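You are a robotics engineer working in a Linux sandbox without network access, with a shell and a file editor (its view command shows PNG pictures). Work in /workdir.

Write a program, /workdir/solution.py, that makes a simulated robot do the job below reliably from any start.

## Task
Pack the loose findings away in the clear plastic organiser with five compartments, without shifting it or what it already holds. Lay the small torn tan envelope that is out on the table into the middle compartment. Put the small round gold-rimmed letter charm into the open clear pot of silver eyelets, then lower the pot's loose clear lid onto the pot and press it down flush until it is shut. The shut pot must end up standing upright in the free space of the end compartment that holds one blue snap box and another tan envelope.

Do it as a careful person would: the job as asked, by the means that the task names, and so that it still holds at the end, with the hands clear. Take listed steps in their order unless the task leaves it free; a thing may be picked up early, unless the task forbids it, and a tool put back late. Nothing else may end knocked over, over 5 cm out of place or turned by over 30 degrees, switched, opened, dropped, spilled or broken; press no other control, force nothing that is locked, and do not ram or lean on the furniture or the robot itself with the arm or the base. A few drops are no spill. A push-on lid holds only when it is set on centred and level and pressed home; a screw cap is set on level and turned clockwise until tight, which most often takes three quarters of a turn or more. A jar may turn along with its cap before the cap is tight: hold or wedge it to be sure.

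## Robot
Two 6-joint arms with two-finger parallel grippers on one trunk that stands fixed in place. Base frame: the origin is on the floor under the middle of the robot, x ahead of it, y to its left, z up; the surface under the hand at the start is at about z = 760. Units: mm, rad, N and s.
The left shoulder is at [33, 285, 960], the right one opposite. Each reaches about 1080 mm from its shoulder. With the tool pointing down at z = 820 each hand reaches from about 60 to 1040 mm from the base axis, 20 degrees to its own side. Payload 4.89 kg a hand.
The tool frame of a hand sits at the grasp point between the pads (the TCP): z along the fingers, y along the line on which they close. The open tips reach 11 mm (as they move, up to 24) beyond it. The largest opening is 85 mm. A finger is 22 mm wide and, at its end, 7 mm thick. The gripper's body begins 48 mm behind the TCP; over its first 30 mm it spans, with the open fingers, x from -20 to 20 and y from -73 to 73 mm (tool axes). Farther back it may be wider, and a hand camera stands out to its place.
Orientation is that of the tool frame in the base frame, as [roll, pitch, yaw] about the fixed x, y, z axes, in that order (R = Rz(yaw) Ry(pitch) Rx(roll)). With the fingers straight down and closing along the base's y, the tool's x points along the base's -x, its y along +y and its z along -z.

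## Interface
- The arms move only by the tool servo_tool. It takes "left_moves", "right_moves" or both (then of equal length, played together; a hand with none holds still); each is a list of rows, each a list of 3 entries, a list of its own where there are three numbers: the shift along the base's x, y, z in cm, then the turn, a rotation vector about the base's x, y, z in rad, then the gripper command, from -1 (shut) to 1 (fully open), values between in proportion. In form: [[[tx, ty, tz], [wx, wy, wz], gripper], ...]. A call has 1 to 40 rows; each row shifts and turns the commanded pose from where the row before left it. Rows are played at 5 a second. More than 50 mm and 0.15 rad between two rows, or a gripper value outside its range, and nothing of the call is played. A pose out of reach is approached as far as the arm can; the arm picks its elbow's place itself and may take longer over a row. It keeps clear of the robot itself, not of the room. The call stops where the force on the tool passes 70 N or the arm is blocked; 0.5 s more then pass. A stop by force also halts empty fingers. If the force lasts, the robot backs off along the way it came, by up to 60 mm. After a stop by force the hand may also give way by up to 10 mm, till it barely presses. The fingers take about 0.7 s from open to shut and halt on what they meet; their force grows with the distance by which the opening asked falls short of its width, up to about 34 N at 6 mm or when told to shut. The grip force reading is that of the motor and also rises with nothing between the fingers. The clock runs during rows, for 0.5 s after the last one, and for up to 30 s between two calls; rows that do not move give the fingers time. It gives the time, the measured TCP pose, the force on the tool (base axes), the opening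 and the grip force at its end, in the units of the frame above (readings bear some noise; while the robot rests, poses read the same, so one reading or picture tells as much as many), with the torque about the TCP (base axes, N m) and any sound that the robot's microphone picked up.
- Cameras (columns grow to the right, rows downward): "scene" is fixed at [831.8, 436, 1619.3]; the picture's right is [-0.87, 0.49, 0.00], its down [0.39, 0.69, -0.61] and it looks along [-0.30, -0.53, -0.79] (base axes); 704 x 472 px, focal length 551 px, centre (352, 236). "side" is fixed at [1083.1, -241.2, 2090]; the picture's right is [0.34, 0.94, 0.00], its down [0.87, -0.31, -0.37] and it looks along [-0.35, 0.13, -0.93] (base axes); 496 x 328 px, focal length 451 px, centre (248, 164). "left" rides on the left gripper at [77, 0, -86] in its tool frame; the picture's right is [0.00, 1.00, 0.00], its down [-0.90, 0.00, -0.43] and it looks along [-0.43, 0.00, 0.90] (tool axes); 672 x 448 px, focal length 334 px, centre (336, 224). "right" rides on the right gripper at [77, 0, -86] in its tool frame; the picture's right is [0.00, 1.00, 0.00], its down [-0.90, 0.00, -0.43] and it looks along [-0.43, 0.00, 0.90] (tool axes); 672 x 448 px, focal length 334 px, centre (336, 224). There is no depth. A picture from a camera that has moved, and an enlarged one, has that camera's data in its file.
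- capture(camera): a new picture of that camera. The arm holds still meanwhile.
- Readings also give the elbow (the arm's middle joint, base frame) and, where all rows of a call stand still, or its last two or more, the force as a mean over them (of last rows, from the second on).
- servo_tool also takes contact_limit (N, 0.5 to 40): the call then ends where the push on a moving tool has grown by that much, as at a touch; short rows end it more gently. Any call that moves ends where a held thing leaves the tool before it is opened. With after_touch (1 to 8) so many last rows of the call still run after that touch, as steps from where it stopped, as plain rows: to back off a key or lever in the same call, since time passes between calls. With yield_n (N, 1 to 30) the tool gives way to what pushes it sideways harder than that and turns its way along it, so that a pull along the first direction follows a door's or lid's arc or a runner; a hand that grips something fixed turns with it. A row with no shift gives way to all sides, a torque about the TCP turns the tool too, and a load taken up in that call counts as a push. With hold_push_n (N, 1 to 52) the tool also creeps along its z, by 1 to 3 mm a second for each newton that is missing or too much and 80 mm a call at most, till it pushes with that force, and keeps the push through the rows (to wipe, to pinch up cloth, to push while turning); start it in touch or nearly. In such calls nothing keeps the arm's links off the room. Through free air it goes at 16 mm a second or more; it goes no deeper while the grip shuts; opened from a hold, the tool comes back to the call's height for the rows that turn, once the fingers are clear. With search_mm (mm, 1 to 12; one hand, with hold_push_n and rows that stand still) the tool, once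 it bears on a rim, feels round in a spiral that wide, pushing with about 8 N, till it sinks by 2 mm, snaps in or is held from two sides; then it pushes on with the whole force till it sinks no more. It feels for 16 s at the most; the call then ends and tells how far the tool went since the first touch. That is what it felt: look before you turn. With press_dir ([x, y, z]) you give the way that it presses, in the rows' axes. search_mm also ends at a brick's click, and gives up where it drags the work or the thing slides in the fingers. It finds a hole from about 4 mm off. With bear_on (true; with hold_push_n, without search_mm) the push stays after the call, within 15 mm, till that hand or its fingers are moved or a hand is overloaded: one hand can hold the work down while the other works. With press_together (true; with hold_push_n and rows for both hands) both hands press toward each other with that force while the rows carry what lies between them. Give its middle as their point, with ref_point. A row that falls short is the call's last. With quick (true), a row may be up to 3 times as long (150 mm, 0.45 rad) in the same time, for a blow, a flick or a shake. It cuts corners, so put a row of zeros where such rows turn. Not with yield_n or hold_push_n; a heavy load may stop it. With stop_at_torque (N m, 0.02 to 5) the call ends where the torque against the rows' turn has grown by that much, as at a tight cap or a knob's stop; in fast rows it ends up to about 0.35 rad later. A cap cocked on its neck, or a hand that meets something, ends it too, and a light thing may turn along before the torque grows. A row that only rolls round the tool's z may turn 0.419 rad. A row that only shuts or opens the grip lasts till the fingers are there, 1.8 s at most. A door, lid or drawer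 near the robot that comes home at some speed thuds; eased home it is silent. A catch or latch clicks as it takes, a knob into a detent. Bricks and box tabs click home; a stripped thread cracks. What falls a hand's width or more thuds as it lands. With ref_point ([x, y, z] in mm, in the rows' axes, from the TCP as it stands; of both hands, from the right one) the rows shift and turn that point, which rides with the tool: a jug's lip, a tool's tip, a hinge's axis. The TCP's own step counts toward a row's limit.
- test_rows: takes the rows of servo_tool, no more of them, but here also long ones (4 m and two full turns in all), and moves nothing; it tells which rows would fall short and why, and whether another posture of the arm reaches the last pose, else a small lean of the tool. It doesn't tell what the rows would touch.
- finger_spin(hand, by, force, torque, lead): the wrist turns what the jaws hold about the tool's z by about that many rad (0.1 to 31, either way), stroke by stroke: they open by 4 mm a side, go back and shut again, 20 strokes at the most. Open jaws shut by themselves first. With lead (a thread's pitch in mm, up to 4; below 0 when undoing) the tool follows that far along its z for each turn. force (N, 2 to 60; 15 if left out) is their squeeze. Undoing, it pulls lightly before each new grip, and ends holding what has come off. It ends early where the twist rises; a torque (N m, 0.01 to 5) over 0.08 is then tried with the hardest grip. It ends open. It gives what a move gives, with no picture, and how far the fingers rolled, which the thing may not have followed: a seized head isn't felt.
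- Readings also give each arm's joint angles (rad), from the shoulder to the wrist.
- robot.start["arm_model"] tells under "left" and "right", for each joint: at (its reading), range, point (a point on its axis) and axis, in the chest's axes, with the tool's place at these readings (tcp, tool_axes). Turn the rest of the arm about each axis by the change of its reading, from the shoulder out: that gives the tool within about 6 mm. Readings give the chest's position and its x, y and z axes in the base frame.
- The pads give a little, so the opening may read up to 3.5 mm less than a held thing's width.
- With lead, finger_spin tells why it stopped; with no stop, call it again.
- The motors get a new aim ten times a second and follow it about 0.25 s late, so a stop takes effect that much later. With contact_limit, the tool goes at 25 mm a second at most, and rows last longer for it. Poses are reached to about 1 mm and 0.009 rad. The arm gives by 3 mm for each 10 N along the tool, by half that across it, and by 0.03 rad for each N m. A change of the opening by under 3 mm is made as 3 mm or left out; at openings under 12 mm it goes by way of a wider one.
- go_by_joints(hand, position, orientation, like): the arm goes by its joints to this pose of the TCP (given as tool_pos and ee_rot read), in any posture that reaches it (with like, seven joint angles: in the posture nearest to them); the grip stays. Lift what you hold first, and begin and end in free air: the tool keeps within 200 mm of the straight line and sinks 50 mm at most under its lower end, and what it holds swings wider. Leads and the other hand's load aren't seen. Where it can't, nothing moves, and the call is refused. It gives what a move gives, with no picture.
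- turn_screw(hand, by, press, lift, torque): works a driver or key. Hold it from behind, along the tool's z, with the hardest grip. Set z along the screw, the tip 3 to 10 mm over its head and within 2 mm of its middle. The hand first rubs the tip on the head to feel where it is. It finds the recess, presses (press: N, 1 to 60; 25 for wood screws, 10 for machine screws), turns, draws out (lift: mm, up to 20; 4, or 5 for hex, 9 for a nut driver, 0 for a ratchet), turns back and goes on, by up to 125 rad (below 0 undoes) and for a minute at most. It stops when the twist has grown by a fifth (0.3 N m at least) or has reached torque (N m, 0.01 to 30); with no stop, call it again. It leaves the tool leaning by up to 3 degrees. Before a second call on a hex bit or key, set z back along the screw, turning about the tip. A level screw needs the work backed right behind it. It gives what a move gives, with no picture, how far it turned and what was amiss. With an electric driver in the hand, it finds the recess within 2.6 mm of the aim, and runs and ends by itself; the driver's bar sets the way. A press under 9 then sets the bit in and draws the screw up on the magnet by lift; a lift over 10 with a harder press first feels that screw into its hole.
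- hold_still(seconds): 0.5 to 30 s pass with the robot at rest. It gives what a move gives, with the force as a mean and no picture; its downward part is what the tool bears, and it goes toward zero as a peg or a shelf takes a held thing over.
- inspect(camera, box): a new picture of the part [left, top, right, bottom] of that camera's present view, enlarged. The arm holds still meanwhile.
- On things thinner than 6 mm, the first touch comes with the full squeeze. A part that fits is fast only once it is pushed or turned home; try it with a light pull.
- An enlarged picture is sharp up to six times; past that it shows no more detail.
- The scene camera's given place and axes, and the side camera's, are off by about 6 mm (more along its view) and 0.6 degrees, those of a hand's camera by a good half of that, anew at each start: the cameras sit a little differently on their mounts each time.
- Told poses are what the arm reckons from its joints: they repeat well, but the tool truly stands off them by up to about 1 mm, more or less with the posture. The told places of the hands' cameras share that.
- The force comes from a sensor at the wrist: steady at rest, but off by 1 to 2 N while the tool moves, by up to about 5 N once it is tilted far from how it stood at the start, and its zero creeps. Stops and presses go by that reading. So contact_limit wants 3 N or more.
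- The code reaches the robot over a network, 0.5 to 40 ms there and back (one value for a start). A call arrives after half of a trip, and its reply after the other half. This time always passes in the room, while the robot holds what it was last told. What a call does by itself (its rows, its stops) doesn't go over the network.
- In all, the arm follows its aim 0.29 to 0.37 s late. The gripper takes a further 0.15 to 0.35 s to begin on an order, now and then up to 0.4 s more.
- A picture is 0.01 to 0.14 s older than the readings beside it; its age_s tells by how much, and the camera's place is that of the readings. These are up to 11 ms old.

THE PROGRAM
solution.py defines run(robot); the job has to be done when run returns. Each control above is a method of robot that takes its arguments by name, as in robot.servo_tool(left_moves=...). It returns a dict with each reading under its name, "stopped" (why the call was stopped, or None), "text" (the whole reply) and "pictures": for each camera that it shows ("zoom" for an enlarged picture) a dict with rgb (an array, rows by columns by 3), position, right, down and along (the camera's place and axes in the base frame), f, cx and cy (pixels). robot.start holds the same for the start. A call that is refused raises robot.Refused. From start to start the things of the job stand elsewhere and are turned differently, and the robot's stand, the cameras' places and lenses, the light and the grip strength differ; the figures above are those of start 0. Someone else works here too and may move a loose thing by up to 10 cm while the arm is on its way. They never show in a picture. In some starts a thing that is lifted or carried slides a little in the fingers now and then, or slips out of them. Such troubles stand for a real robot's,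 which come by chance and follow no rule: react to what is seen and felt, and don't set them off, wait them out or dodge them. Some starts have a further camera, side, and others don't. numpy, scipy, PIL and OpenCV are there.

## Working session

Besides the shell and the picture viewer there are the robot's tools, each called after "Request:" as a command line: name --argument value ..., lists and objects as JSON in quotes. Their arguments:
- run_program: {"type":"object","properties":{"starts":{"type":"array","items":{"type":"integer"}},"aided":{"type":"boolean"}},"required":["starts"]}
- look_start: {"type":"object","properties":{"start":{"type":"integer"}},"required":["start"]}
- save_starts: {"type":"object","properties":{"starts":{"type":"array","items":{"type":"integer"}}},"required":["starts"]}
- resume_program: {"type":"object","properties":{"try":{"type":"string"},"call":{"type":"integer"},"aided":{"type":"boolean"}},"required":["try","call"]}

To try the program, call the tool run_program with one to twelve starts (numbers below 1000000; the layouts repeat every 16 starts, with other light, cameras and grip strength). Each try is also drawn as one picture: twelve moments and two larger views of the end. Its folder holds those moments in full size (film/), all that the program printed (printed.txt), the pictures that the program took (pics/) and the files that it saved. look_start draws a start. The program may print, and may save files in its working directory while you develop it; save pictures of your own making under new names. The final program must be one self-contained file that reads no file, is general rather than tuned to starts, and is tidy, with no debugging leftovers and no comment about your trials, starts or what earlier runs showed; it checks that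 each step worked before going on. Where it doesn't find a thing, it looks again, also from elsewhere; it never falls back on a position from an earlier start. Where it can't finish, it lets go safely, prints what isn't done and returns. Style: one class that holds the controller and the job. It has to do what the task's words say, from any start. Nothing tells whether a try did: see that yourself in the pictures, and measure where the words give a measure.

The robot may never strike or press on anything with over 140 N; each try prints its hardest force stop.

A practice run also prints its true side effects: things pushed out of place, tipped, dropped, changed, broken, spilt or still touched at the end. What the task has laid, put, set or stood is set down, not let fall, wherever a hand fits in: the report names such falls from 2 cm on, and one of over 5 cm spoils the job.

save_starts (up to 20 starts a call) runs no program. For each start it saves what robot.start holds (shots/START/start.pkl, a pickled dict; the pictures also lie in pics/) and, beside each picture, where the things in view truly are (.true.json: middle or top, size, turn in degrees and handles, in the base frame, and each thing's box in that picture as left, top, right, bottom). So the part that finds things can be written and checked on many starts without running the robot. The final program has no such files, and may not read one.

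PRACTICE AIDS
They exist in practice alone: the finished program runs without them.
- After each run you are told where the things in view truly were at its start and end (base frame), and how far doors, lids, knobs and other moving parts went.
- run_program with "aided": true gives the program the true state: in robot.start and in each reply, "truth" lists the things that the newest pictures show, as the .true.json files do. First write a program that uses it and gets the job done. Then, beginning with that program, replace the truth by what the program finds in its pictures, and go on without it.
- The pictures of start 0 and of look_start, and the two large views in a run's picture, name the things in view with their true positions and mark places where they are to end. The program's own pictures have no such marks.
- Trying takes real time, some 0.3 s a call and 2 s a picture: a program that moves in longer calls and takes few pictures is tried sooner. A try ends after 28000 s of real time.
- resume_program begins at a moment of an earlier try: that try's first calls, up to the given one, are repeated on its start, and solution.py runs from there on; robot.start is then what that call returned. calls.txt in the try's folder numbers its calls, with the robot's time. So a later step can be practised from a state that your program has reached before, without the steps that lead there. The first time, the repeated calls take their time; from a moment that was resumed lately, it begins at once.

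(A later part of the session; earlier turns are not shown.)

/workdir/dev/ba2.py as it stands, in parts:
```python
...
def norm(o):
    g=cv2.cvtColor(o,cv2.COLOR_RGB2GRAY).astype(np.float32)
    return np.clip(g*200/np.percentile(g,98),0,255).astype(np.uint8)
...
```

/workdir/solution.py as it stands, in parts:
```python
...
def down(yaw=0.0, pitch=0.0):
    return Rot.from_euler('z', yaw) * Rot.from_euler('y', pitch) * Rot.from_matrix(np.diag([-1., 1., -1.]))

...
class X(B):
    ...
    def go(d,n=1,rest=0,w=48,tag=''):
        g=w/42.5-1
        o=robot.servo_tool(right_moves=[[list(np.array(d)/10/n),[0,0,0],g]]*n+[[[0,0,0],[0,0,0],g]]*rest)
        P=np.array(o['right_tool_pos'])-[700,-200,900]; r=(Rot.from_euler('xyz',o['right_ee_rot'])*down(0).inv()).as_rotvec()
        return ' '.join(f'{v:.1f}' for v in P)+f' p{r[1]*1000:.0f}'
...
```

View /workdir/v/a.png

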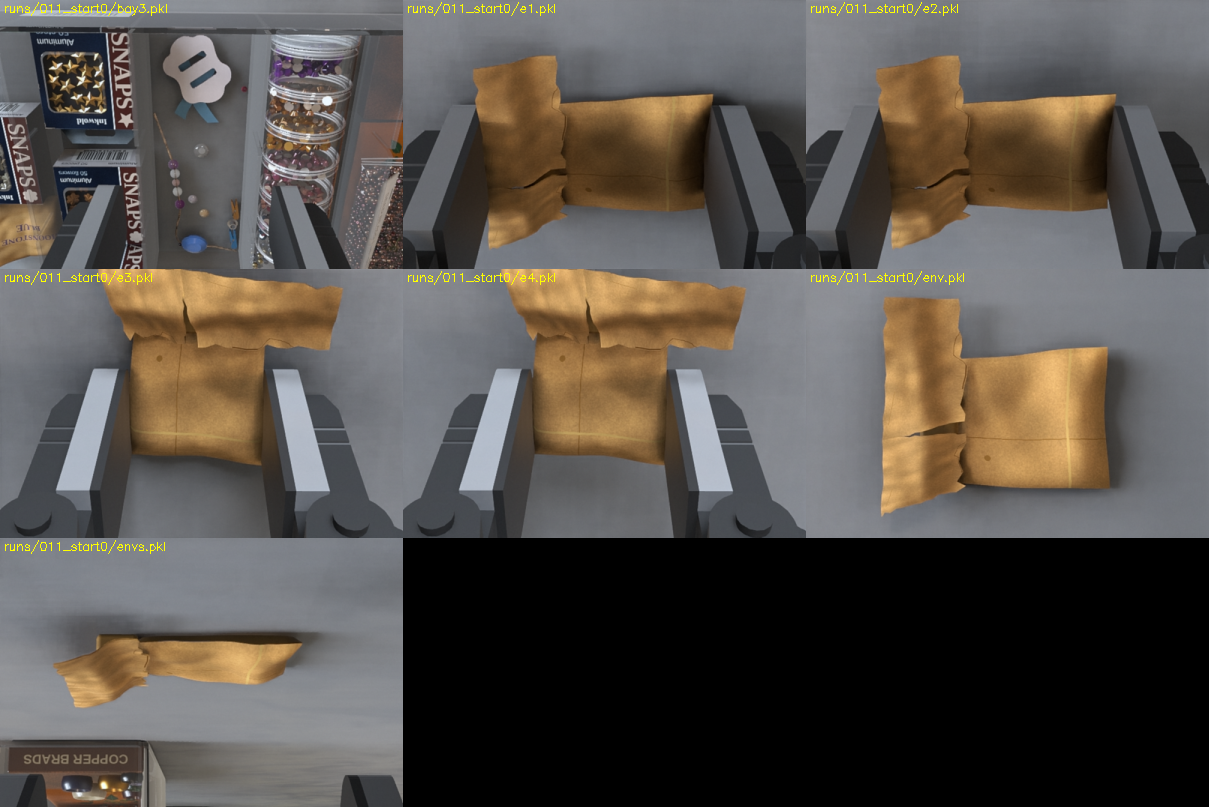

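```bash
cd /workdir; cat > dev/main.py <<'E'
"""Packs the loose findings into the clear organiser.

The hand cameras find everything. Each is first calibrated on the printed top of the snap box
in the end compartment. Units are mm, rad and N; a "place" is [x, y, heading] in the base frame.
"""
import math
from collections import namedtuple

import cv2
import numpy as np
from scipy import ndimage
from scipy.optimize import least_squares, minimize
from scipy.spatial.transform import Rotation

SIDE = {'left': 1, 'right': -1}
REACH = 870.0                 # from an arm's first axis, with the tool pointing down
MAX_YAW = 2.0
TRIES = 5

TABLE = 760.0
CARRY = TABLE + 38            # underside of a load: above the pot, yet low
CLEAR = TABLE + 85            # empty fingertips: above all that is near

# The organiser's frame has its origin on the snap box in the end compartment, where the white
# line of its print meets its front edge; x runs along the compartment, y toward the others.
BOX_TOP = TABLE + 23.4
WALL_TOP = TABLE + 52.4
FLOOR = TABLE + 2
FRONT_WALL = -48.4            # inner face
END_BAY = -8.6
MIDDLE_BAY = np.array([14.5, 100.0])
FOOTPRINT = np.array([[-51.0, -39.0], [260.0, 239.0]])   # with the open lid behind it
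PRINT = (('navy', 1, 52, -35, -1), ('red', 1, 52, 1, 12), ('tan', 62, 95, -30, 8),
         ('bare', -35, -14, -30, 10), ('navy', -40, 5, 25, 55), ('navy', 30, 85, 25, 55),
         ('red', -40, 85, 57, 68), ('tan', -28, -2, 28, 52))

POT_RIM, POT_RADIUS = 26.7, 22.5
SHUT_HEIGHT, LID_HEIGHT, LID_RADIUS = 29.0, 5.0, 24.0
# Bright edges of the clear parts: radius, and height from the part's top.
LID_RINGS = ((19.15, -0.2), (20.97, -0.2), (23.5, -0.7), (23.6, -5.0))
RIM_RING = ((21.85, 0.0),)
COLLAR_RING = ((22.7, -7.5),)
TAB_OUTLINE = np.array([(20.5, -16), (27.1, -12.5), (28.8, -1.9), (29.4, 7.2), (21, 13.4)])
ENVELOPE_OUTLINE = np.array([(-23.3, 23), (-8, 23.3), (-7, 11.6), (23.6, 13.4), (23.9, -16.3),
                             (-7, -15), (-7, -18), (-24.2, -23)])

# seen_at: height of its look from above; likeness: least score of a candidate; opening, width,
# squeeze: the jaws before, on and past it; hang: how far it reaches below the fingertips.
Thing = namedtuple('Thing', 'seen_at likeness opening width squeeze hang')
THINGS = {'envelope': Thing(5, 0.35, 60, 46, 43, 0),
          'charm': Thing(3, 0.06, 28, 19, 15, 0),
          'lid': Thing(3, 0.2, 58, 48, 46, 0),
          'pot': Thing(11, 0.25, 58, 48, 46, 23)}


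class Packer:
    """The controller and the job. A step that goes wrong raises RuntimeError and is tried anew."""

    def __init__(self, robot):
        self.robot = robot
        self.state = robot.start
        self.lens, self.shoulder = {}, {}
        for hand in SIDE:
            position, turn = self.pose(hand)
            pic = self.mounted(robot.start['pictures'][hand], np.zeros(6))
            self.lens[hand] = dict(pic, origin=turn.inv().apply(pic['origin'] - position),
                                   axes=turn.inv().as_matrix() @ pic['axes'])
            axis = np.add(robot.start['arm_model'][hand]['point'][0], robot.start['chest position'])
            self.shoulder[hand] = axis[:2]
        self.opening = {hand: 85.0 for hand in SIDE}
        self.lean = {hand: Rotation.identity() for hand in SIDE}
        self.mount = {}           # hand: how its camera sits off the told place
        self.frames = {}          # hand: the organiser's frame as that arm measures it
        self.frame = None
        self.hand = None          # the hand at work
        self.load = None          # what it holds
        self.source = None        # where that was picked up
        self.places = {}          # thing: where it was last seen
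        self.hints = {kind: [] for kind in THINGS}
        self.snapped = False

    # ------------------------------------------------------------------ geometry

    @staticmethod
    def spin(angle):
        return np.array([[math.cos(angle), -math.sin(angle)], [math.sin(angle), math.cos(angle)]])

    @staticmethod
    def wrap(angle, period=2 * math.pi):
        return (angle + period / 2) % period - period / 2

    @staticmethod
    def tip_reach(width):
        """How far the fingertips stand out beyond the TCP at this opening."""
        return math.sqrt(57.5 ** 2 - (width / 2 - 5.5) ** 2) - 33.3

    @staticmethod
    def peak(profile):
        """Fractional index and height of a profile's maximum."""
        i = int(np.clip(np.argmax(profile), 1, len(profile) - 2))
        a, b, c = profile[i - 1:i + 2]
        return i + float(np.clip(0.5 * (a - c) / min(a - 2 * b + c, -1e-9), -1, 1)), b

    def from_organiser(self, local):
        return self.frame[:2] + np.asarray(local, float) @ self.spin(self.frame[2]).T

    def to_organiser(self, xy):
        return (np.asarray(xy)[..., :2] - self.frame[:2]) @ self.spin(self.frame[2])

    def room(self, xy):
        """Distance of points from the organiser."""
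        local = self.to_organiser(xy)
        return np.linalg.norm(local - np.clip(local, *FOOTPRINT), axis=-1)

    # ------------------------------------------------------------------ motion

    def pose(self, hand=None):
        hand = hand or self.hand
        return (np.array(self.state[hand + '_tool_pos'], float),
                Rotation.from_euler('xyz', self.state[hand + '_ee_rot']))

    def xy(self):
        return self.pose()[0][:2]

    def yaw(self):
        ahead = self.pose()[1].apply([-1, 0, 0])
        return math.atan2(ahead[1], ahead[0])

    def width(self):
        return self.state[self.hand + '_width']

    def tips(self):
        return self.pose()[0][2] - self.tip_reach(self.width())

    def play(self, rows, **options):
        """Plays rows of [shift, turn]; tells whether a touch ended them."""
        command = float(np.clip(self.opening[self.hand] / 42.5 - 1, -1, 1))
        rows = [[[float(v) / 10 for v in shift], [float(v) for v in turn], command]
                for shift, turn in rows]
        stopped = None
        while rows and not stopped:
            self.state = self.robot.servo_tool(**{self.hand + '_moves': rows[:40]}, **options)
            self.snapped |= 'snap' in self.state['text']
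            stopped = self.state['stopped']
            rows = [] if 'out of reach' in self.state['text'] else rows[40:]
        if self.load and self.state[self.hand + '_finger_force'] < 3:
            kind, self.load = self.load, None
            self.places[kind] = np.r_[self.xy(), 0]
            raise RuntimeError(f'the {kind} slipped out of the fingers')
        if stopped and ('contact_limit' not in options or 'force' not in stopped):
            raise RuntimeError(stopped)
        return bool(stopped)

    def move(self, xy=None, tips=None, yaw=None, step=None, **options):
        """Goes straight to a place, a height of the fingertips and a yaw, the tool pointing down."""
        position, turn = self.pose()
        shift = np.r_[np.zeros(2) if xy is None else np.asarray(xy)[:2] - position[:2],
                      0 if tips is None else tips - self.tips()]
        start = self.yaw()
        end = start if yaw is None else yaw
        count = max(1, math.ceil(np.linalg.norm(shift) / (step or (22 if self.load else 45))),
                    math.ceil(abs(end - start) / 0.11))
        if self.downward(start).inv().__mul__(turn).magnitude() > 0.03:
            count = max(count, 12)
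        residual = (turn * self.downward(start).inv()).as_rotvec()
        rows = []
        for k in range(1, count + 1):
            aim = (Rotation.from_rotvec(residual * (1 - k / count))
                   * self.downward(start + (end - start) * k / count))
            rows.append((shift / count, (aim * turn.inv()).as_rotvec()))
            turn = aim
        return self.play(rows + [(np.zeros(3), np.zeros(3))], **options)

    def downward(self, yaw):
        return self.lean[self.hand] * Rotation.from_euler('yz', [math.pi, yaw])

    def shift(self, by, count=1, **options):
        rows = [(np.asarray(by, float) / count, np.zeros(3))] * count
        return self.play(rows + [(np.zeros(3), np.zeros(3))], **options)

    def settle(self, xy, slack, heading=0.0):
        """Nudges the hand until it reads within slack (along, across the heading) of xy."""
        for k in range(16):
            miss = (xy - self.xy()) @ self.spin(heading)
            if (abs(miss) <= slack).all():
                return
            dither = 0.4 * np.array([0, (-1) ** (k // 2)]) * (slack[1] > slack[0])
            self.shift([*self.spin(heading) @ (0.6 * miss + dither), 0])

    def jaws(self, opening):
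        self.opening[self.hand] = opening
        self.play([(np.zeros(3), np.zeros(3))] * 3)

    def travel(self, xy, tips, yaw):
        """Goes anywhere: empty over everything, with a load low and round the organiser."""
        xy = np.asarray(xy)[:2]
        level, route = CLEAR, [xy]
        if self.load:
            hang, need = THINGS[self.load].hang, THINGS[self.load].width / 2 + 17
            level = WALL_TOP + 8 + hang
            low, high = FOOTPRINT[0] - need - 8, FOOTPRINT[1] + need + 8
            near, far = self.from_organiser(low), self.from_organiser([low[0], high[1]])
            for corners in ([], [near], [far], [near, far], [far, near]):
                points = [self.xy(), *corners, xy]
                if all(self.room(np.linspace(a, b, 60)).min() >= need for a, b in zip(points, points[1:])):
                    level, route = CARRY + hang, points[1:]
                    break
        if self.tips() < level - 2:
            self.move(tips=level)
        for point in route:
            self.move(point, max(tips, level), yaw)
        if tips < level - 2:
            self.move(tips=tips)

    def use(self, hand):
        """Makes this the hand at work, with the other one out of its way."""
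        if hand == self.hand:
            return
        self.hand = next(other for other in SIDE if other != hand)
        self.park()
        self.hand = hand
        self.frame = self.frames.get(hand, self.frame)

    def park(self):
        self.travel([420, 450 * SIDE[self.hand]], TABLE + 330, 0)

    def choose_hand(self, usual, *spots):
        """Takes the usual hand, or the other where only that one reaches all spots."""
        far = {hand: max(np.linalg.norm(spot[:2] - self.shoulder[hand]) for spot in spots)
               for hand in SIDE}
        self.use(usual if far[usual] <= REACH else min(far, key=far.get))
        if self.hand not in self.mount:
            self.calibrate()

    # ------------------------------------------------------------------ pictures

    @staticmethod
    def mounted(pic, mount):
        """The picture with its camera's true place and axes."""
        u, _, v = np.linalg.svd(np.stack([pic['right'], pic['down'], pic['along']], axis=1))
        return dict(pic, origin=pic['position'] + u @ v @ mount[:3],
                    axes=u @ v @ Rotation.from_rotvec(mount[3:]).as_matrix())

    @staticmethod
    def project(pic, points):
        seen = (np.asarray(points, float) - pic['origin']) @ pic['axes']
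        return seen[..., :2] / np.maximum(seen[..., 2:], 1) * pic['f'] + [pic['cx'] - 0.5, pic['cy'] - 0.5]

    @staticmethod
    def on_level(pic, pixels, z):
        flat = (pixels - [pic['cx'] - 0.5, pic['cy'] - 0.5]) / pic['f']
        rays = np.c_[flat, np.ones(len(flat))] @ pic['axes'].T
        return (pic['origin'] + rays * (z - pic['origin'][2]) / rays[:, 2:])[:, :2]

    def picture(self, xy, z, half):
        """An enlarged picture, by the hand at work, of a level patch round xy."""
        position, turn = self.pose()
        lens = self.lens[self.hand]
        corners = np.array([[-1, -1], [-1, 1], [1, -1], [1, 1]]) * half @ self.spin(self.yaw()).T + xy[:2]
        pixels = self.project(lens, turn.inv().apply(np.c_[corners, [z] * 4] - position))
        whole = np.array(lens['rgb'].shape[1::-1])
        low, high = np.clip(pixels.min(0), 0, whole), np.clip(pixels.max(0), 0, whole)
        size = whole * np.clip(math.ceil(((high - low) / whole).max() * 56) / 56, 0.25, 1)
        corner = np.clip((low + high - size) / 2, 0, whole - size).astype(int)
        box = [int(round(v)) for v in (*corner, *(corner + size))]
        pic = self.robot.inspect(camera=self.hand, box=box)['pictures']['zoom']
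        return self.mounted(pic, self.mount.get(self.hand, np.zeros(6)))

    def look_down(self, xy, z, half, yaw, ahead=28, tips=CLEAR):
        """Brings the camera nearly straight above xy and takes its picture."""
        if self.load:
            tips = CARRY + THINGS[self.load].hang
        self.travel(self.lookout(xy, yaw, ahead), tips, yaw)
        return self.picture(xy, z, half)

    def lookout(self, xy, yaw, ahead=28):
        return xy[:2] + self.spin(yaw) @ [self.lens[self.hand]['origin'][0] - ahead, 0]

    def plan(self, pic, xy, z, half, scale=1.0, yaw=0.0):
        """The picture as a map of level z, rows along the yaw: colours, places, what is in view."""
        along, across = (np.arange(-h, h + 1e-6, 1 / scale) for h in np.broadcast_to(half, 2).round())
        grid = np.stack(np.meshgrid(along, across, indexing='ij'), -1) @ self.spin(yaw).T + xy[:2]
        pixels = self.project(pic, np.dstack([grid, np.full(grid.shape[:2], z)])).astype(np.float32)
        rgb = pic['rgb'].astype(np.float32) + 4
        shrink = pic['f'] / np.linalg.norm(np.r_[xy[:2], z] - pic['origin']) / scale
        if shrink > 1.2:
            rgb = cv2.GaussianBlur(rgb, (0, 0), 0.4 * shrink)
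        colours = cv2.remap(rgb, pixels, None, cv2.INTER_LINEAR, borderMode=cv2.BORDER_REPLICATE)
        in_view = ((pixels >= 0) & (pixels <= np.array(rgb.shape[1::-1]) - 1)).all(-1)
        some = rgb[::4, ::4].reshape(-1, 3)
        tint = np.ptp(some, axis=1) / some.max(1)
        return colours / np.median(some[tint <= np.median(tint)], axis=0), grid, in_view

    # ------------------------------------------------------------------ recognising things

    @staticmethod
    def warmth(colours):
        return (colours[..., 0] - colours[..., 2]) / (colours[..., 0] + colours[..., 2])

    def tan(self, colours):
        red, green, _ = np.moveaxis(colours, -1, 0)
        return np.clip((self.warmth(colours) - 0.12) / 0.15, 0, 1) * (green > 0.5 * red)

    @staticmethod
    def sectors(values, inner, outer, count=8):
        """For every pixel, the means over the sectors of a ring round it, in rising order."""
        y, x = np.mgrid[-int(outer):int(outer) + 1, -int(outer):int(outer) + 1]
        ring = (np.hypot(x, y) >= inner) & (np.hypot(x, y) <= outer)
        part = ((np.arctan2(y, x) / (2 * math.pi) + 0.5) * count).astype(int) % count
        kernels = [(ring & (part == k)).astype(np.float32) for k in range(count)]
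        return np.stack([cv2.filter2D(values.astype(np.float32), -1, k / k.sum()) for k in kernels])

    def likeness(self, kind, colours):
        """How much the surroundings of each pixel of a map (1 px a mm) look like the thing."""
        sectors = self.sectors
        if kind == 'envelope':            # a tan patch of its size with little tan round it
            tan = self.tan(colours)
            around = np.sort(sectors(tan, 31, 36), axis=0)
            return sectors(tan, 0, 15).min(0) - around[3] - 0.5 * around.mean(0)
        if kind == 'charm':               # a closed golden ring
            warm = np.clip(self.warmth(colours), 0, 0.3)
            ring = np.sort(sectors(warm, 6.5, 9.5) - sectors(warm, 12.5, 16), axis=0)[1]
            return 5 * ring - sectors(warm, 0, 3, 1)[0]
        grey = np.log(colours.mean(-1))
        rough = np.minimum(abs(grey - cv2.GaussianBlur(grey, (0, 0), 2)), 0.15)
        if kind == 'lid':                 # a pale ring with the bare table inside
            beside = np.maximum(sectors(grey, 9, 16), sectors(grey, 27, 31))
            ring = np.sort(sectors(grey, 19.5, 24) - beside, axis=0)[1]
            return 10 * (ring - sectors(rough, 0, 14, 1)[0])
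        tint = np.maximum(np.ptp(colours, axis=-1) / colours.max(-1) - 0.12, 0)
        glitter = np.sort(sectors(rough, 12, 17), axis=0)[:3].mean(0)   # a colourless, glittering disc
        return (15 * (glitter - np.sort(sectors(rough, 27, 33), axis=0)[4])
                - 3 * np.sort(sectors(tint, 0, 18), axis=0)[3])

    def best_spot(self, pic, kind, xy, z, within):
        """Middle and score of what looks most like the thing near xy."""
        colours, grid, _ = self.plan(pic, xy, z, within + 37)
        score = np.where(np.linalg.norm(grid - xy[:2], axis=-1) <= within, self.likeness(kind, colours), -1)
        top = np.unravel_index(np.argmax(score), score.shape)
        weight = np.maximum(score - score[top] + max(0.5 * score[top], 0.01), 0)
        weight *= np.linalg.norm(grid - grid[top], axis=-1) < 9
        return np.tensordot(weight, grid, 2) / weight.sum(), score[top]

    def fit_envelope(self, pic, xy, z):
        """Place of the envelope, heading from its flap to its body, and how well its outline fits."""
        colours, grid, _ = self.plan(pic, xy, z, 56, 2)
        tan, found = self.tan(colours).astype(np.float32), []
        for heading in np.radians(np.arange(-180, 180, 2)):
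            outline = (ENVELOPE_OUTLINE @ self.spin(heading).T)[:, ::-1] * 2 + 80
            inside = cv2.fillPoly(np.zeros((161, 161), np.uint8), [np.int32(outline * 16)], 1, shift=4)
            band = cv2.dilate(inside, cv2.getStructuringElement(cv2.MORPH_ELLIPSE, (21, 21))) - inside
            score = cv2.matchTemplate(tan, np.float32(inside / inside.sum() - band / band.sum()), cv2.TM_CCORR)
            row, column = np.unravel_index(np.argmax(score), score.shape)
            found.append((score[row, column], *grid[row + 80, column + 80], heading))
        score, *place = max(found)
        return np.array(place), score

    def line_picture(self, pic, point, blur):
        per_mm = pic['f'] / np.linalg.norm(point[:3] - pic['origin'])
        return cv2.GaussianBlur(np.log(pic['rgb'].astype(np.float32).mean(-1) + 4), (0, 0), blur * per_mm)

    def line_score(self, pic, grey, points, pose):
        """How much brighter points of a part are than the two sides; pose is x, y, z and two slopes."""
        tilt = Rotation.from_rotvec([pose[4], -pose[3], 0]).as_matrix()
        pixels = self.project(pic, points @ tilt.T + pose[:3])
        inner, middle, outer = ndimage.map_coordinates(grey, [pixels[..., 1], pixels[..., 0]],
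                                                       order=1, mode='nearest')
        return np.tanh((middle - (inner + outer) / 2) / 0.15).mean()

    @staticmethod
    def ring_points(rings, count=120):
        angle = np.linspace(0, 2 * math.pi, count, endpoint=False)
        way = np.c_[np.cos(angle), np.sin(angle), np.zeros(count)]
        return np.array([np.vstack([way * (r + side) + [0, 0, z] for r, z in rings]) for side in (-0.9, 0, 0.9)])

    def fit_rings(self, pic, rings, guess, within, free, variants=((0, 0, 0),)):
        """Pose and score of a clear round part; the first `free` entries of the pose are fitted."""
        start = np.r_[guess[:3], 0, 0]
        soft, sharp = (self.line_picture(pic, start, blur) for blur in (0.35, 0.2))
        few, many = self.ring_points(rings, 36), self.ring_points(rings)
        steps = np.arange(-within, within + 0.01, 0.7)
        trials = [start + [x, y, *variant] for x in steps for y in steps for variant in variants]
        trials.sort(key=lambda pose: -self.line_score(pic, soft, few, pose))
        unit, fits = np.diag([1, 1, 1, 0.04, 0.04])[:free], []
        simplex = np.vstack([np.zeros(free), 0.5 * np.eye(free)])
        for trial in trials[:8]:
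            fit = minimize(lambda v: -self.line_score(pic, sharp, many, trial + v @ unit), simplex[0],
                           method='Nelder-Mead', options=dict(initial_simplex=simplex, xatol=0.02, fatol=1e-4))
            fits.append((trial + fit.x @ unit, -fit.fun))
        return max(fits, key=lambda fit: fit[1])

    def tab_heading(self, pic, lid):
        outline = np.vstack([np.linspace(a, b, 10) for a, b in zip(TAB_OUTLINE, TAB_OUTLINE[1:])])
        grey = self.line_picture(pic, lid, 0.4)
        headings, scores = np.radians(np.arange(-180, 180, 2)), []
        for heading in headings:
            points = np.array([np.c_[outline @ self.spin(heading).T * grow, np.full(len(outline), -0.7)]
                               for grow in (0.95, 1, 1.05)])
            scores.append(self.line_score(pic, grey, points, lid))
        return headings[np.argmax(ndimage.gaussian_filter1d(np.array(scores), 1.5, mode='wrap'))]

    def recognise(self, pic, kind, xy):
        """The exact place of the thing if the close picture shows it at xy, else None."""
        if kind == 'envelope':
            place, score = self.fit_envelope(pic, xy, TABLE + THINGS[kind].seen_at)
            return place if score > 0.7 else None
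        if kind == 'charm':
            middle, score = self.best_spot(pic, kind, xy, TABLE + THINGS[kind].seen_at, 5)
            return np.r_[middle, 0] if score > 0.3 else None
        top = TABLE + (LID_HEIGHT if kind == 'lid' else SHUT_HEIGHT)
        lid, score = self.fit_rings(pic, LID_RINGS, np.r_[xy[:2], top], 4, 3)
        if score > 0.4:
            return np.r_[lid[:2], self.tab_heading(pic, lid)]
        if kind == 'pot':
            rim, score = self.fit_rings(pic, RIM_RING, np.r_[xy[:2], TABLE + POT_RIM], 4, 2)
            if score > 0.45:
                return np.r_[rim[:2], math.nan]       # open: no tab to give it a heading
        return None

    # ------------------------------------------------------------------ the organiser

    def spot_organiser(self, pic, xy, half, headings):
        """Score and frame of the best match for the colours of the snap boxes and their neighbours."""
        colours, grid, in_view = self.plan(pic, xy, BOX_TOP, half)
        red, green, blue = np.moveaxis(colours, -1, 0)
        classes = dict(navy=np.clip((-self.warmth(colours) - 0.06) / 0.12, 0, 1) * (red < 0.7),
                       red=np.clip((red / green - 1.1) / 0.2, 0, 1) * (green < 1.25 * blue),
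                       tan=self.tan(colours) * (green > 1.2 * blue))
        classes['bare'] = np.clip(1 - sum(classes.values()), 0, 1)
        classes = {name: cv2.blur(np.float32(part * in_view), (3, 3))[::2, ::2] for name, part in classes.items()}
        offsets, found = np.stack(np.mgrid[-110:111:2, -110:111:2], -1), []
        for heading in headings:
            u, v = np.moveaxis(offsets @ self.spin(heading), -1, 0)
            total = 0
            for name, u0, u1, v0, v1 in PRINT:
                patch = np.float32((u >= u0) & (u <= u1) & (v >= v0) & (v <= v1))
                share = cv2.filter2D(classes[name], -1, patch / patch.sum(), borderType=cv2.BORDER_CONSTANT)
                total = total + np.log(np.maximum(share, 0) + 0.01) / len(PRINT)
            top = np.unravel_index(np.argmax(total), total.shape)
            found.append((math.exp(total[top]), *grid[::2, ::2][top], heading))
        score, *frame = max(found)
        return score, np.array(frame)

    def fit_box(self, pic, frame):
        """The organiser's frame from the snap box's front edge and white line, or None."""
        scale = 8
        for within, turns in ((9, np.arange(-6, 7, 1.5)), (2, np.arange(-1.5, 1.6, 0.3))):
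            found = []
            for heading in frame[2] + np.radians(turns):
                middle = frame[:2] + self.spin(heading) @ [20, -10]
                grey = self.plan(pic, middle, BOX_TOP, (34, 26), scale, heading)[0].mean(-1)
                grey /= np.percentile(grey, 95)
                across = np.median(grey[18 * scale:62 * scale], axis=0)
                ridge = -ndimage.gaussian_filter1d(across, 0.4 * scale, order=2) * scale ** 2
                v, line = self.peak(ridge[(36 - within) * scale:(36 + within) * scale])
                v = v / scale - within
                along = np.percentile(grey[:, int((10 + v) * scale):int((34 + v) * scale)], 25, axis=1)
                fall = -ndimage.gaussian_filter1d(along, 0.3 * scale, order=1) * scale
                u, edge = self.peak(fall[(14 - within) * scale:(14 + within) * scale])
                found.append((line * edge, *(frame[:2] + self.spin(heading) @ [u / scale - within, v]), heading))
            index, _ = self.peak(np.array(found)[:, 0])
            strength, *frame = (np.interp(index, np.arange(len(found)), column) for column in zip(*found))
            frame = np.array(frame)
        return frame if strength > 0.4 else None

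    def calibrate(self):
        """Measures how the camera sits on the hand at work, and the organiser's frame with it."""
        side, heading, views = SIDE[self.hand], self.frame[2], []
        self.jaws(85)
        for x, y, height, yaw in ((-10, 0, 200, 0), (5, 0, 90, 0), (-20, 0, 110, 1.3), (-20, 0, 190, 1.3),
                                  (-20, 0, 190, -1.3), (-20, 0, 110, -1.3), (-10, 45 * side, 130, 0),
                                  (-25, -8, 90, 0)):
            self.travel(self.from_organiser([x, y]), TABLE + height, float(np.clip(heading + yaw, -MAX_YAW, MAX_YAW)))
            middle = self.from_organiser([20, -10])
            pic = self.picture(middle, BOX_TOP, 48 if views else 110)
            if not views:
                self.frame = self.spot_organiser(pic, middle, 110, heading + np.radians(np.arange(-15, 16, 3)))[1]
            frame = self.fit_box(pic, self.frame)
            if frame is not None:
                self.frame = frame if not views else self.frame
                line = [frame[:2], frame[:2] + self.spin(frame[2]) @ [50, 0]]
                views.append((pic, self.project(pic, np.c_[line, [BOX_TOP] * 2])))
        if len(views) < 6:
            raise RuntimeError('the snap box in the end compartment is not to be made out')

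        def misses(values):
            out = []
            for pic, pixels in views:
                near, far = self.on_level(self.mounted(pic, values[:6]), pixels, BOX_TOP)
                out += [*(near - values[6:8]), 0.5 * ((far - near) @ self.spin(values[8]))[1]]
            return np.r_[np.array(out) / 0.15, values[:3] / 5, values[3:6] / 0.008]

        units = [1, 1, 1, 0.003, 0.003, 0.003, 1, 1, 0.003]
        fit = least_squares(misses, np.r_[np.zeros(6), self.frame], loss='soft_l1', f_scale=2, x_scale=units)
        if np.median(abs(fit.fun)) > 2.5:
            raise RuntimeError('the views of the snap box disagree')
        self.mount[self.hand] = fit.x[:6]
        self.frame = self.frames[self.hand] = fit.x[6:]

    def measure_gap(self):
        """The middle of the free space between the front wall and the snap box."""
        heading = self.frame[2]
        pic = self.look_down(self.from_organiser([0, END_BAY]), BOX_TOP, 62, heading, 28, WALL_TOP + 18)
        frame = self.fit_box(pic, self.frame)
        if frame is None:
            raise RuntimeError('the snap box in the end compartment is not to be made out')
        self.frame = self.frames[self.hand] = frame
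        spot = self.from_organiser([FRONT_WALL, END_BAY])
        pic = self.look_down(spot, WALL_TOP, 30, heading, 28, WALL_TOP + 18)
        along = np.median(self.plan(pic, spot, WALL_TOP, (5, 14), 10, heading)[0].mean(-1), axis=1)
        index, _ = self.peak(ndimage.gaussian_filter1d(along, 2, order=1)[35:])
        wall = FRONT_WALL + index / 10 - 1.5
        if -wall < LID_RADIUS + POT_RADIUS:
            raise RuntimeError('the free space in the end compartment is too short for the pot')
        return self.from_organiser([(wall + LID_RADIUS - POT_RADIUS) / 2, END_BAY])

    # ------------------------------------------------------------------ searching

    def scan(self, spot, height):
        """Looks over the table from a camera place; gives the pictures with the areas they map."""
        camera = self.lens[self.hand]['origin']
        self.travel(np.add(spot, [camera[0], 0]), TABLE + height + camera[2] - self.tip_reach(self.width()), 0)
        half = np.array([0.35, 0.45]) * height
        middles = [self.xy() + [0.23 * height - camera[0], 0.38 * height * side] for side in (-1, 1)]
        return [(self.picture(middle, TABLE, half * [1, 0.85]), middle, half) for middle in middles]

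    def candidates(self, views, kind):
        """Places outside the organiser that look like the thing, the likeliest first."""
        found = []
        for pic, middle, half in views:
            colours, grid, in_view = self.plan(pic, middle, TABLE + THINGS[kind].seen_at, half)
            score = self.likeness(kind, colours)
            good = (score == ndimage.maximum_filter(score, 25)) & (score > THINGS[kind].likeness)
            good &= ndimage.minimum_filter(in_view, 25, mode='constant') & (self.room(grid) > 8)
            found += [(value, *xy) for value, xy in zip(score[good], grid[good])]
        spots = []
        for _, *xy in sorted(found, reverse=True):
            near = min(np.linalg.norm(xy - shoulder) for shoulder in self.shoulder.values()) < REACH + 40
            if near and all(np.linalg.norm(xy - spot) > 25 for spot in spots):
                spots.append(np.array(xy))
        return spots[:3]

    def survey(self, offset=(0, 0)):
        """Looks over the whole table with both hands, for the organiser and the loose things."""
        views = []
        for hand in ('right', 'left'):
            self.use(hand)
            for x in (390, 660):
                views += self.scan(np.array([x + offset[0], (170 + offset[1]) * SIDE[hand]]), 480)
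        if not self.frames:
            score, frame = max((self.spot_organiser(*view, np.radians(np.arange(-180, 180, 10))) for view in views),
                               key=lambda match: match[0])
            if score < 0.15:
                raise RuntimeError('the organiser is nowhere to be seen')
            self.frame = frame
        self.hints = {kind: self.candidates(views, kind) for kind in THINGS}

    def examine(self, kind, xy):
        """Looks closely at xy; gives the thing's exact place and the picture, or None."""
        z = TABLE + THINGS[kind].seen_at
        for _ in range(3):
            yaw = 0.0
            if self.load:         # keep the load beside the organiser, not over it
                yaws = sorted(np.arange(-MAX_YAW, MAX_YAW + 0.01, 0.25), key=abs)
                yaw = max(yaws, key=lambda yaw: min(self.room(self.lookout(xy, yaw)), 46))
            pic = self.look_down(xy, z, 56, yaw)
            middle, score = self.best_spot(pic, kind, xy, z, 32)
            if score < THINGS[kind].likeness or self.room(middle) < 5:
                return None
            if np.linalg.norm(middle - xy[:2]) < 10:
                place = self.recognise(pic, kind, middle)
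                return None if place is None else (place, pic)
            xy = middle
        return None

    def guesses(self, kind):
        """Where to look for a thing: its last place, round that, and then all over the table."""
        if kind in self.places:
            last = self.places[kind][:2]
            yield last
            for back in (130, 0):
                yield from self.candidates(self.scan(last - [back, 0], 260), kind)
        else:
            yield from self.hints[kind]
        if not self.load:
            for offset in ((0, 0), (-50, 110)):
                self.survey(offset)
                yield from self.hints[kind]

    def locate(self, kind, usual, *then):
        """Finds a thing, with a hand that also reaches the spots where it is to go."""
        for guess in self.guesses(kind):
            if not self.load:
                self.choose_hand(usual, guess, *then)
            found = self.examine(kind, guess)
            if found:
                self.places[kind] = found[0]
                return found
        self.places.pop(kind, None)
        raise RuntimeError(f'the {kind} is nowhere to be seen')

    # ------------------------------------------------------------------ handling

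    def best_yaw(self, pic, kind, place, options):
        """Of options (yaw, cost) the yaw at which the open fingers are freest round the thing."""
        colours, grid, in_view = self.plan(pic, place, TABLE + 5, 50)
        grey = np.log(colours.mean(-1))
        busy = (abs(grey - cv2.GaussianBlur(grey, (0, 0), 2)) > 0.07) | (np.ptp(colours, axis=-1) > 0.2)
        busy &= in_view
        inner = THINGS[kind].opening / 2
        linkage = 36 if THINGS[kind].hang == 0 else 17      # how far it stands out at the walls' height
        hand = np.array([(u, v) for u in (-18, 0, 18) for v in np.linspace(-1, 1, 15) * (inner + linkage)])

        def cost(option):
            yaw, extra = option
            u, v = abs(np.moveaxis((grid - place[:2]) @ self.spin(yaw), -1, 0))
            under = busy[(u < 14) & (v > inner + 1) & (v < inner + 15)].mean()
            walls = np.maximum(6 - self.room(place[:2] + hand @ self.spin(yaw).T), 0).sum()
            return extra + 0.05 * abs(yaw) + 3 * under + walls

        options = [(self.wrap(yaw), extra) for yaw, extra in options]
        return min((option for option in options if abs(option[0]) <= MAX_YAW), key=cost)[0]

    def pick(self, kind, xy, yaw):
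        """Pinches a thing, flat ones with the fingertips at the table, and lifts it."""
        thing = THINGS[kind]
        sink = self.tip_reach(thing.width) - self.tip_reach(thing.opening)
        self.lean[self.hand] = Rotation.identity()
        self.jaws(thing.opening)
        self.travel(xy, CLEAR, yaw)
        self.move(xy, WALL_TOP + 6)
        if np.linalg.norm(self.xy() - xy[:2]) > 2.5:
            raise RuntimeError(f'the {kind} is out of reach')
        if self.move(xy, TABLE + (thing.hang + sink if thing.hang else 4), step=4, contact_limit=4):
            raise RuntimeError(f'the fingers met something on the way down to the {kind}')
        if not thing.hang:
            if not self.shift([0, 0, -10], 10, contact_limit=3):
                raise RuntimeError(f'no table was felt beside the {kind}')
            self.shift([0, 0, sink - 0.3])
        self.source = (np.array(xy[:2]), self.tips() - sink, yaw)
        self.jaws(thing.squeeze)
        if abs(self.width() - thing.width) > 2.5 or self.state[self.hand + '_finger_force'] < 4:
            self.jaws(thing.opening)
            raise RuntimeError(f'the fingers missed the {kind}')
        self.load = kind
        self.move(tips=CARRY + thing.hang, step=10)

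    def release(self, extra=7):
        """Opens the fingers a little and rises straight up."""
        opening, self.load = self.width() + extra, None
        self.jaws(opening)
        self.move(tips=max(self.tips(), CLEAR), step=20)
        self.lean[self.hand] = Rotation.identity()

    def let_go(self):
        """Puts a load back where it came from, and brings the hand up."""
        if self.load:
            xy, tips, yaw = self.source
            self.lean[self.hand] = Rotation.identity()
            self.places[self.load] = np.r_[xy, 0]
            self.travel(xy, CARRY + THINGS[self.load].hang, yaw)
            self.move(xy, tips + 1, step=3, contact_limit=3)
            self.release()
        elif self.hand:
            self.move(tips=max(self.tips(), CLEAR))

    def held_lid(self):
        """Pose of the lid in the fingers, with or without the pot, and the picture of it."""
        guess = np.r_[self.xy(), self.tips() + LID_HEIGHT + 0.5]
        pic = self.picture(guess, guess[2], 34)
        lid, score = self.fit_rings(pic, LID_RINGS, guess, 4, 5)
        if score < 0.55:
            ahead = self.spin(self.yaw())[:, 0]
            variants = [(z, *ahead * slope) for z in (0, -2.5) for slope in np.arange(-0.3, 0.31, 0.075)]
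            lid, score = self.fit_rings(pic, LID_RINGS, guess, 9, 5, variants)
        if score < 0.4:
            raise RuntimeError('the lid is not to be made out in the fingers')
        return lid, pic

    def level_lid(self):
        """Leans the hand until the lid in it is level; gives the lid's pose."""
        for _ in range(3):
            lid, _ = self.held_lid()
            if np.hypot(*lid[3:]) < 0.03:
                return lid
            self.lean[self.hand] = Rotation.from_rotvec([-lid[4], lid[3], 0]) * self.lean[self.hand]
            if self.lean[self.hand].magnitude() > 0.2:
                break
            self.move()
        raise RuntimeError('the lid sits askew in the fingers')

    # ------------------------------------------------------------------ the job

    def envelope_in_bay(self):
        """Whether the envelope lies in the middle compartment."""
        spot = self.from_organiser(MIDDLE_BAY)
        yaw = self.wrap(self.frame[2] - SIDE[self.hand] * math.pi / 2, math.pi + 0.2)
        pic = self.look_down(spot, FLOOR + 8, 75, yaw, 15, CLEAR + 40)
        middle, _ = self.best_spot(pic, 'envelope', spot, FLOOR + 8, 40)
        place, score = self.fit_envelope(pic, middle, FLOOR + 8)
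        return score > 0.55 and abs(self.to_organiser(place)[1] - MIDDLE_BAY[1]) < 10

    def stow_envelope(self):
        if 'envelope' in self.places and self.room(self.places['envelope']) < 30 and self.envelope_in_bay():
            return
        place, pic = self.locate('envelope', 'left', self.from_organiser(MIDDLE_BAY))
        lengthwise = [(place[2] + turn, 0) for turn in (math.pi / 2, -math.pi / 2)]
        self.pick('envelope', place, self.best_yaw(pic, 'envelope', place, lengthwise))
        yaws = [self.wrap(self.frame[2] + turn) for turn in (math.pi / 2, -math.pi / 2)]
        yaw = min(yaws, key=lambda yaw: abs(yaw - self.yaw()))
        spot = self.from_organiser(MIDDLE_BAY)
        self.travel(self.from_organiser([FOOTPRINT[0, 0] - 50, MIDDLE_BAY[1]]), CARRY, yaw)
        self.travel(spot, WALL_TOP + 8, yaw)
        for _ in range(4):
            z = self.tips() + THINGS['envelope'].seen_at
            held, score = self.fit_envelope(self.picture(self.xy(), z, 44), self.xy(), z)
            if score < 0.55:
                raise RuntimeError('the envelope is not to be made out in the fingers')
            askew = self.wrap(held[2] - self.frame[2], math.pi)
            miss = self.to_organiser(held)[1] - MIDDLE_BAY[1]
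            if abs(miss) < 1 and abs(askew) < 0.04:
                break
            self.move(self.xy() - self.spin(self.frame[2]) @ [0, miss], yaw=self.yaw() - askew)
        if abs(self.to_organiser(self.xy())[1] - MIDDLE_BAY[1]) > 9 or abs(self.yaw() - yaw) > 0.2:
            raise RuntimeError('the envelope sits askew in the fingers')
        self.move(tips=FLOOR + 7, step=3, contact_limit=3)
        if self.tips() > FLOOR + 16:
            raise RuntimeError('the envelope caught on the way into its compartment')
        self.places['envelope'] = np.r_[spot, 0]
        self.release(6)
        if not self.envelope_in_bay():
            raise RuntimeError('the envelope is not seen in the middle compartment')

    def charm_in_pot(self):
        pot, pic = self.locate('pot', 'right')
        return self.best_spot(pic, 'charm', pot, TABLE + 14, 15)[1] > 0.2

    def drop_in_charm(self):
        if self.charm_in_pot():
            return
        place, pic = self.locate('charm', 'right', self.places['pot'])
        anyway = [(yaw, 0) for yaw in np.arange(-1.6, 1.61, 0.2)]
        self.pick('charm', place, self.best_yaw(pic, 'charm', place, anyway))
        felt = self.source[1]
        pot, _ = self.locate('pot', self.hand)
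        self.travel(pot, CARRY, self.yaw())
        self.move(pot, felt + POT_RIM + 0.8, step=3, contact_limit=3)
        seen, score = self.best_spot(self.picture(pot, TABLE + 11, 45), 'pot', pot, TABLE + 11, 8)
        if score < THINGS['pot'].likeness:
            raise RuntimeError('the pot is no longer under the charm')
        self.places['charm'] = pot
        self.release(4)
        if not self.charm_in_pot():
            raise RuntimeError('the charm is not seen in the pot')

    def seat_lid(self):
        """Lowers the held lid onto the pot, its tab pointing where the pot will later be gripped."""
        pot, pic = self.locate('pot', self.hand)
        options = [(yaw, abs(yaw - self.frame[2]) * 0.1) for yaw in np.arange(-1.6, 1.61, 0.2)]
        self.travel(pot, CARRY, self.best_yaw(pic, 'pot', pot, options))
        lid = self.level_lid()
        aim = self.xy() + pot[:2] - lid[:2]
        under = self.tips() - (lid[2] - LID_HEIGHT)
        self.move(aim, TABLE + POT_RIM + under + 3, step=5)
        self.settle(aim, np.array([0.35, 0.35]))
        touched = self.shift([0, 0, -9], 9, contact_limit=5)
        if not touched or self.tips() - under > TABLE + POT_RIM - 1.2:
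            raise RuntimeError('the lid does not go onto the pot')
        self.snapped = False
        self.shift([0, 0, -3], 3)
        self.places['lid'] = pot
        self.release()

    def press_lid(self, pot, force):
        self.jaws(0)
        self.travel(pot, CLEAR, 0)
        self.move(pot, TABLE + SHUT_HEIGHT + 8)
        if not self.shift([0, 0, -12], 8, contact_limit=4):
            raise RuntimeError('the pot is no longer under the fingers')
        self.shift([0, 0, -0.3 * force], 6)
        self.move(tips=CLEAR)
        self.jaws(THINGS['pot'].opening)

    def shut_pot(self):
        pot, _ = self.locate('pot', 'right')
        if math.isnan(pot[2]):
            place, pic = self.locate('lid', 'right', pot)
            across_tab = [(place[2] + back + turn, abs(turn) + 0.2 * back)
                          for back in (0, math.pi) for turn in (0, -0.2, 0.2, -0.4, 0.4)]
            self.pick('lid', place, self.best_yaw(pic, 'lid', place, across_tab))
            self.seat_lid()
            pot, _ = self.locate('pot', 'right')
            if math.isnan(pot[2]):
                raise RuntimeError('the lid is not seen on the pot')
        for force in (18, 30):
            self.press_lid(pot, force)
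            if self.snapped:
                return

    def pot_in_bay(self, spot):
        """Whether the shut pot stands upright on the floor of the end compartment."""
        top = FLOOR + SHUT_HEIGHT
        pic = self.look_down(spot, top, 40, self.frame[2], 10)
        lid, score = self.fit_rings(pic, LID_RINGS, np.r_[spot, top], 5, 5)
        return score > 0.4 and lid[2] < top + 3 and np.hypot(*lid[3:]) < 0.1

    def stow_pot(self):
        self.choose_hand('right', self.from_organiser([0, END_BAY]))
        spot = self.measure_gap()
        pot, pic = self.locate('pot', self.hand, spot)
        if math.isnan(pot[2]):
            raise RuntimeError('the pot is open')
        across_tab = [(pot[2] + turn, abs(turn)) for turn in (0, -0.2, 0.2, -0.4, 0.4)]
        grip = self.best_yaw(pic, 'pot', pot, across_tab)
        self.pick('pot', pot, grip)
        yaw = self.frame[2] + self.wrap(grip - pot[2])
        lid, pic = self.held_lid()
        if self.line_score(pic, self.line_picture(pic, lid, 0.2), self.ring_points(COLLAR_RING), lid) < 0.2:
            raise RuntimeError('the lid came off the pot')
        self.travel(self.from_organiser([FOOTPRINT[0, 0] - 50, END_BAY]), CARRY + THINGS['pot'].hang, yaw)
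        lid = self.level_lid()
        self.travel(self.xy() + spot - lid[:2], WALL_TOP + 8 + THINGS['pot'].hang, yaw)
        for tips in (self.tips(), WALL_TOP + 2):
            if self.move(tips=tips, step=3, contact_limit=3):
                self.shift([0, 0, 1.5])
            lid = self.level_lid()
            self.settle(self.xy() + spot - lid[:2], np.array([0.2, 1.0]), self.frame[2])
        if self.tips() > WALL_TOP + 6:
            raise RuntimeError('the pot caught on the way into its compartment')
        self.places['pot'] = np.r_[spot, 0]
        self.release(6)
        if not self.pot_in_bay(spot):
            raise RuntimeError('the pot is not seen standing in the end compartment')

    def attempt(self, step, what):
        """Carries a step out, anew after any trouble; tells whether it is done."""
        for _ in range(TRIES):
            try:
                self.let_go()
                step()
                return True
            except (RuntimeError, self.robot.Refused) as trouble:
                print(f'{what}: {trouble}')
        return False

    def run(self):
        steps = {'find the organiser': (self.survey, None),
                 'lay the envelope into the middle compartment': (self.stow_envelope, 'find the organiser'),
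                 'put the charm into the pot': (self.drop_in_charm, 'find the organiser'),
                 'shut the pot': (self.shut_pot, 'put the charm into the pot'),
                 'stand the pot in the end compartment': (self.stow_pot, 'shut the pot')}
        done = {None}
        for what, (step, needs) in steps.items():
            if needs in done and self.attempt(step, what):
                done.add(what)
        self.attempt(self.park, 'clear the hands')
        left = [what for what in steps if what not in done]
        print('Not done: ' + '; '.join(left) if left else 'All is packed.')


def run(robot):
    Packer(robot).run()
E
cat > dev/dbg.py <<'E'

# ---- development logging
import functools, time as _time
_log=open('log.txt','w')
def _fmt(v):
    if isinstance(v,dict): return '.'
    if isinstance(v,(tuple,list)): return '('+' '.join(_fmt(x) for x in v[:6])+')'
    if isinstance(v,np.ndarray): return '['+' '.join(f'{x:.3f}' if abs(x)<0.1 else f'{x:.2f}' for x in v.ravel()[:9])+']'
    if isinstance(v,(float,np.floating)): return f'{v:.2f}'
    return str(v)
def L(*a): _log.write(' '.join(_fmt(x) for x in a)+'\n'); _log.flush()
def _wrap(name,args=True):
    f=getattr(Packer,name)
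    @functools.wraps(f)
    def g(self,*a,**k):
        try: r=f(self,*a,**k)
        except Exception as e:
            L(f"{self.state['clock']:.0f}s",name,'RAISED',repr(e)[:120]); raise
        x=[]
        if name=='calibrate': x=[self.hand,self.mount[self.hand],self.frame]
        if name=='survey': x=[self.frame,*[(k,v) for k,v in self.hints.items()]]
        if name in('jaws','settle','shift'): x=[self.xy(),self.tips(),'w',self.width(),self.state[self.hand+'_finger_force'],'F',self.state[self.hand+'_force'][2],'snap' if 'snap' in self.state['text'] else '']
        if name=='measure_gap': x=[self.frame,self.to_organiser(r)]
        if name=='held_lid': x=['rel',r[0][:3]-np.r_[self.xy(),self.tips()]]
        if name=='shift' and abs(a[0][2])<1e-9: return r
        L(f"{self.state['clock']:.0f}s",name,*([v for v in a if isinstance(v,(str,int,float,np.ndarray))] if args else []),'->',r,*x); return r
    setattr(Packer,name,g)
for _n in 'calibrate survey jaws settle shift measure_gap held_lid best_spot fit_envelope fit_rings locate best_yaw pick release envelope_in_bay pot_in_bay charm_in_pot'.split(): _wrap(_n)
_wrap('spot_organiser',False)
_play=Packer.play
def _p(self,rows,**o):
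    try: return _play(self,rows,**o)
    finally:
        t=[l for l in self.state['text'].split('\n') if 'heard' in l or 'reach' in l or 'left the' in l or 'slid' in l]
        if t: L(f"{self.state['clock']:.0f}s",'TEXT',self.xy(),self.tips(),' | '.join(t)[:200])
Packer.play=_p
E
cat > dev/mk.sh <<'E'
#!/bin/bash
cd /workdir; cat dev/main.py $(for f in "$@"; do echo dev/$f; done) > solution.py; python3 -c "import ast;ast.parse(open('solution.py').read())"
E
dev/mk.sh dbg.py
```

```text
(no output)
```

Request:
run_program --starts '[0]'

```text
start 0: the program ran to its end; ended at 605 s after 357 calls; force stops 0; side effects: none; picture: runs/015_start0/film.png
truly, at the start (base frame, mm): torn envelope middle [640.0, 207.0, 765.0], turned -179.0 degrees; organiser third bay top [848.0, 49.0, 762.0], turned -90.0 degrees; letter charm middle [665.0, -416.0, 761.0], turned 137.0 degrees; eyelet pot middle [651.0, -109.0, 773.0], turned 40.0 degrees; organiser fifth bay top [848.0, -59.0, 762.0], turned -90.0 degrees; setting mat middle [830.0, -285.0, 761.0], turned -89.0 degrees; gem jar lid middle [779.0, 103.0, 782.0], turned -90.0 degrees; brass button middle [786.0, 175.0, 774.0], turned -70.0 degrees; navy button middle [787.0, 161.0, 774.0], turned -70.0 degrees; eyelet pot lid middle [653.0, -30.0, 762.0], turned -90.0 degrees; purple gem jar middle [792.0, 103.0, 782.0], turned -90.0 degrees
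truly, at the end (base frame, mm): torn envelope middle [831.0, 50.0, 769.0], turned 88.0 degrees; organiser third bay top [848.0, 49.0, 762.0], turned -90.0 degrees; letter charm middle [665.0, -416.0, 761.0], turned 137.0 degrees; eyelet pot middle [651.0, -109.0, 773.0], turned 40.0 degrees; organiser fifth bay top [848.0, -59.0, 762.0], turned -90.0 degrees
truly, parts that move: yellow setter grip slides from 0 (shut) to 40 (open) mm: -0 at the start, -0 to -0 on the way, -0 at the end; teal setter grip slides from 0 (shut) to 40 (open) mm: -0 at the start, -0 to -0 on the way, -0 at the end; press lever turns from -48 (shut) to 1 (open) degrees: -48 at the start, -48 to -48 on the way, -48 at the end; bead scale tare button slides from 0 (shut) to 2 (open) mm: -0 at the start, -0 to -0 on the way, -0 at the end; organiser lid turns from 0 (shut) to 144 (open) degrees: 144.2 at the start, 144.2 to 144.2 on the way, 144.2 at the end
put the charm into the pot: the pot is nowhere to be seen
put the charm into the pot: the pot is nowhere to be seen
put the charm into the pot: the pot is nowhere to be seen
put the charm into the pot: the pot is nowhere to be seen
put the charm into the pot: the pot is nowhere to be seen
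Not done: put the charm into the pot; shut the pot; stand the pot in the end compartment
```

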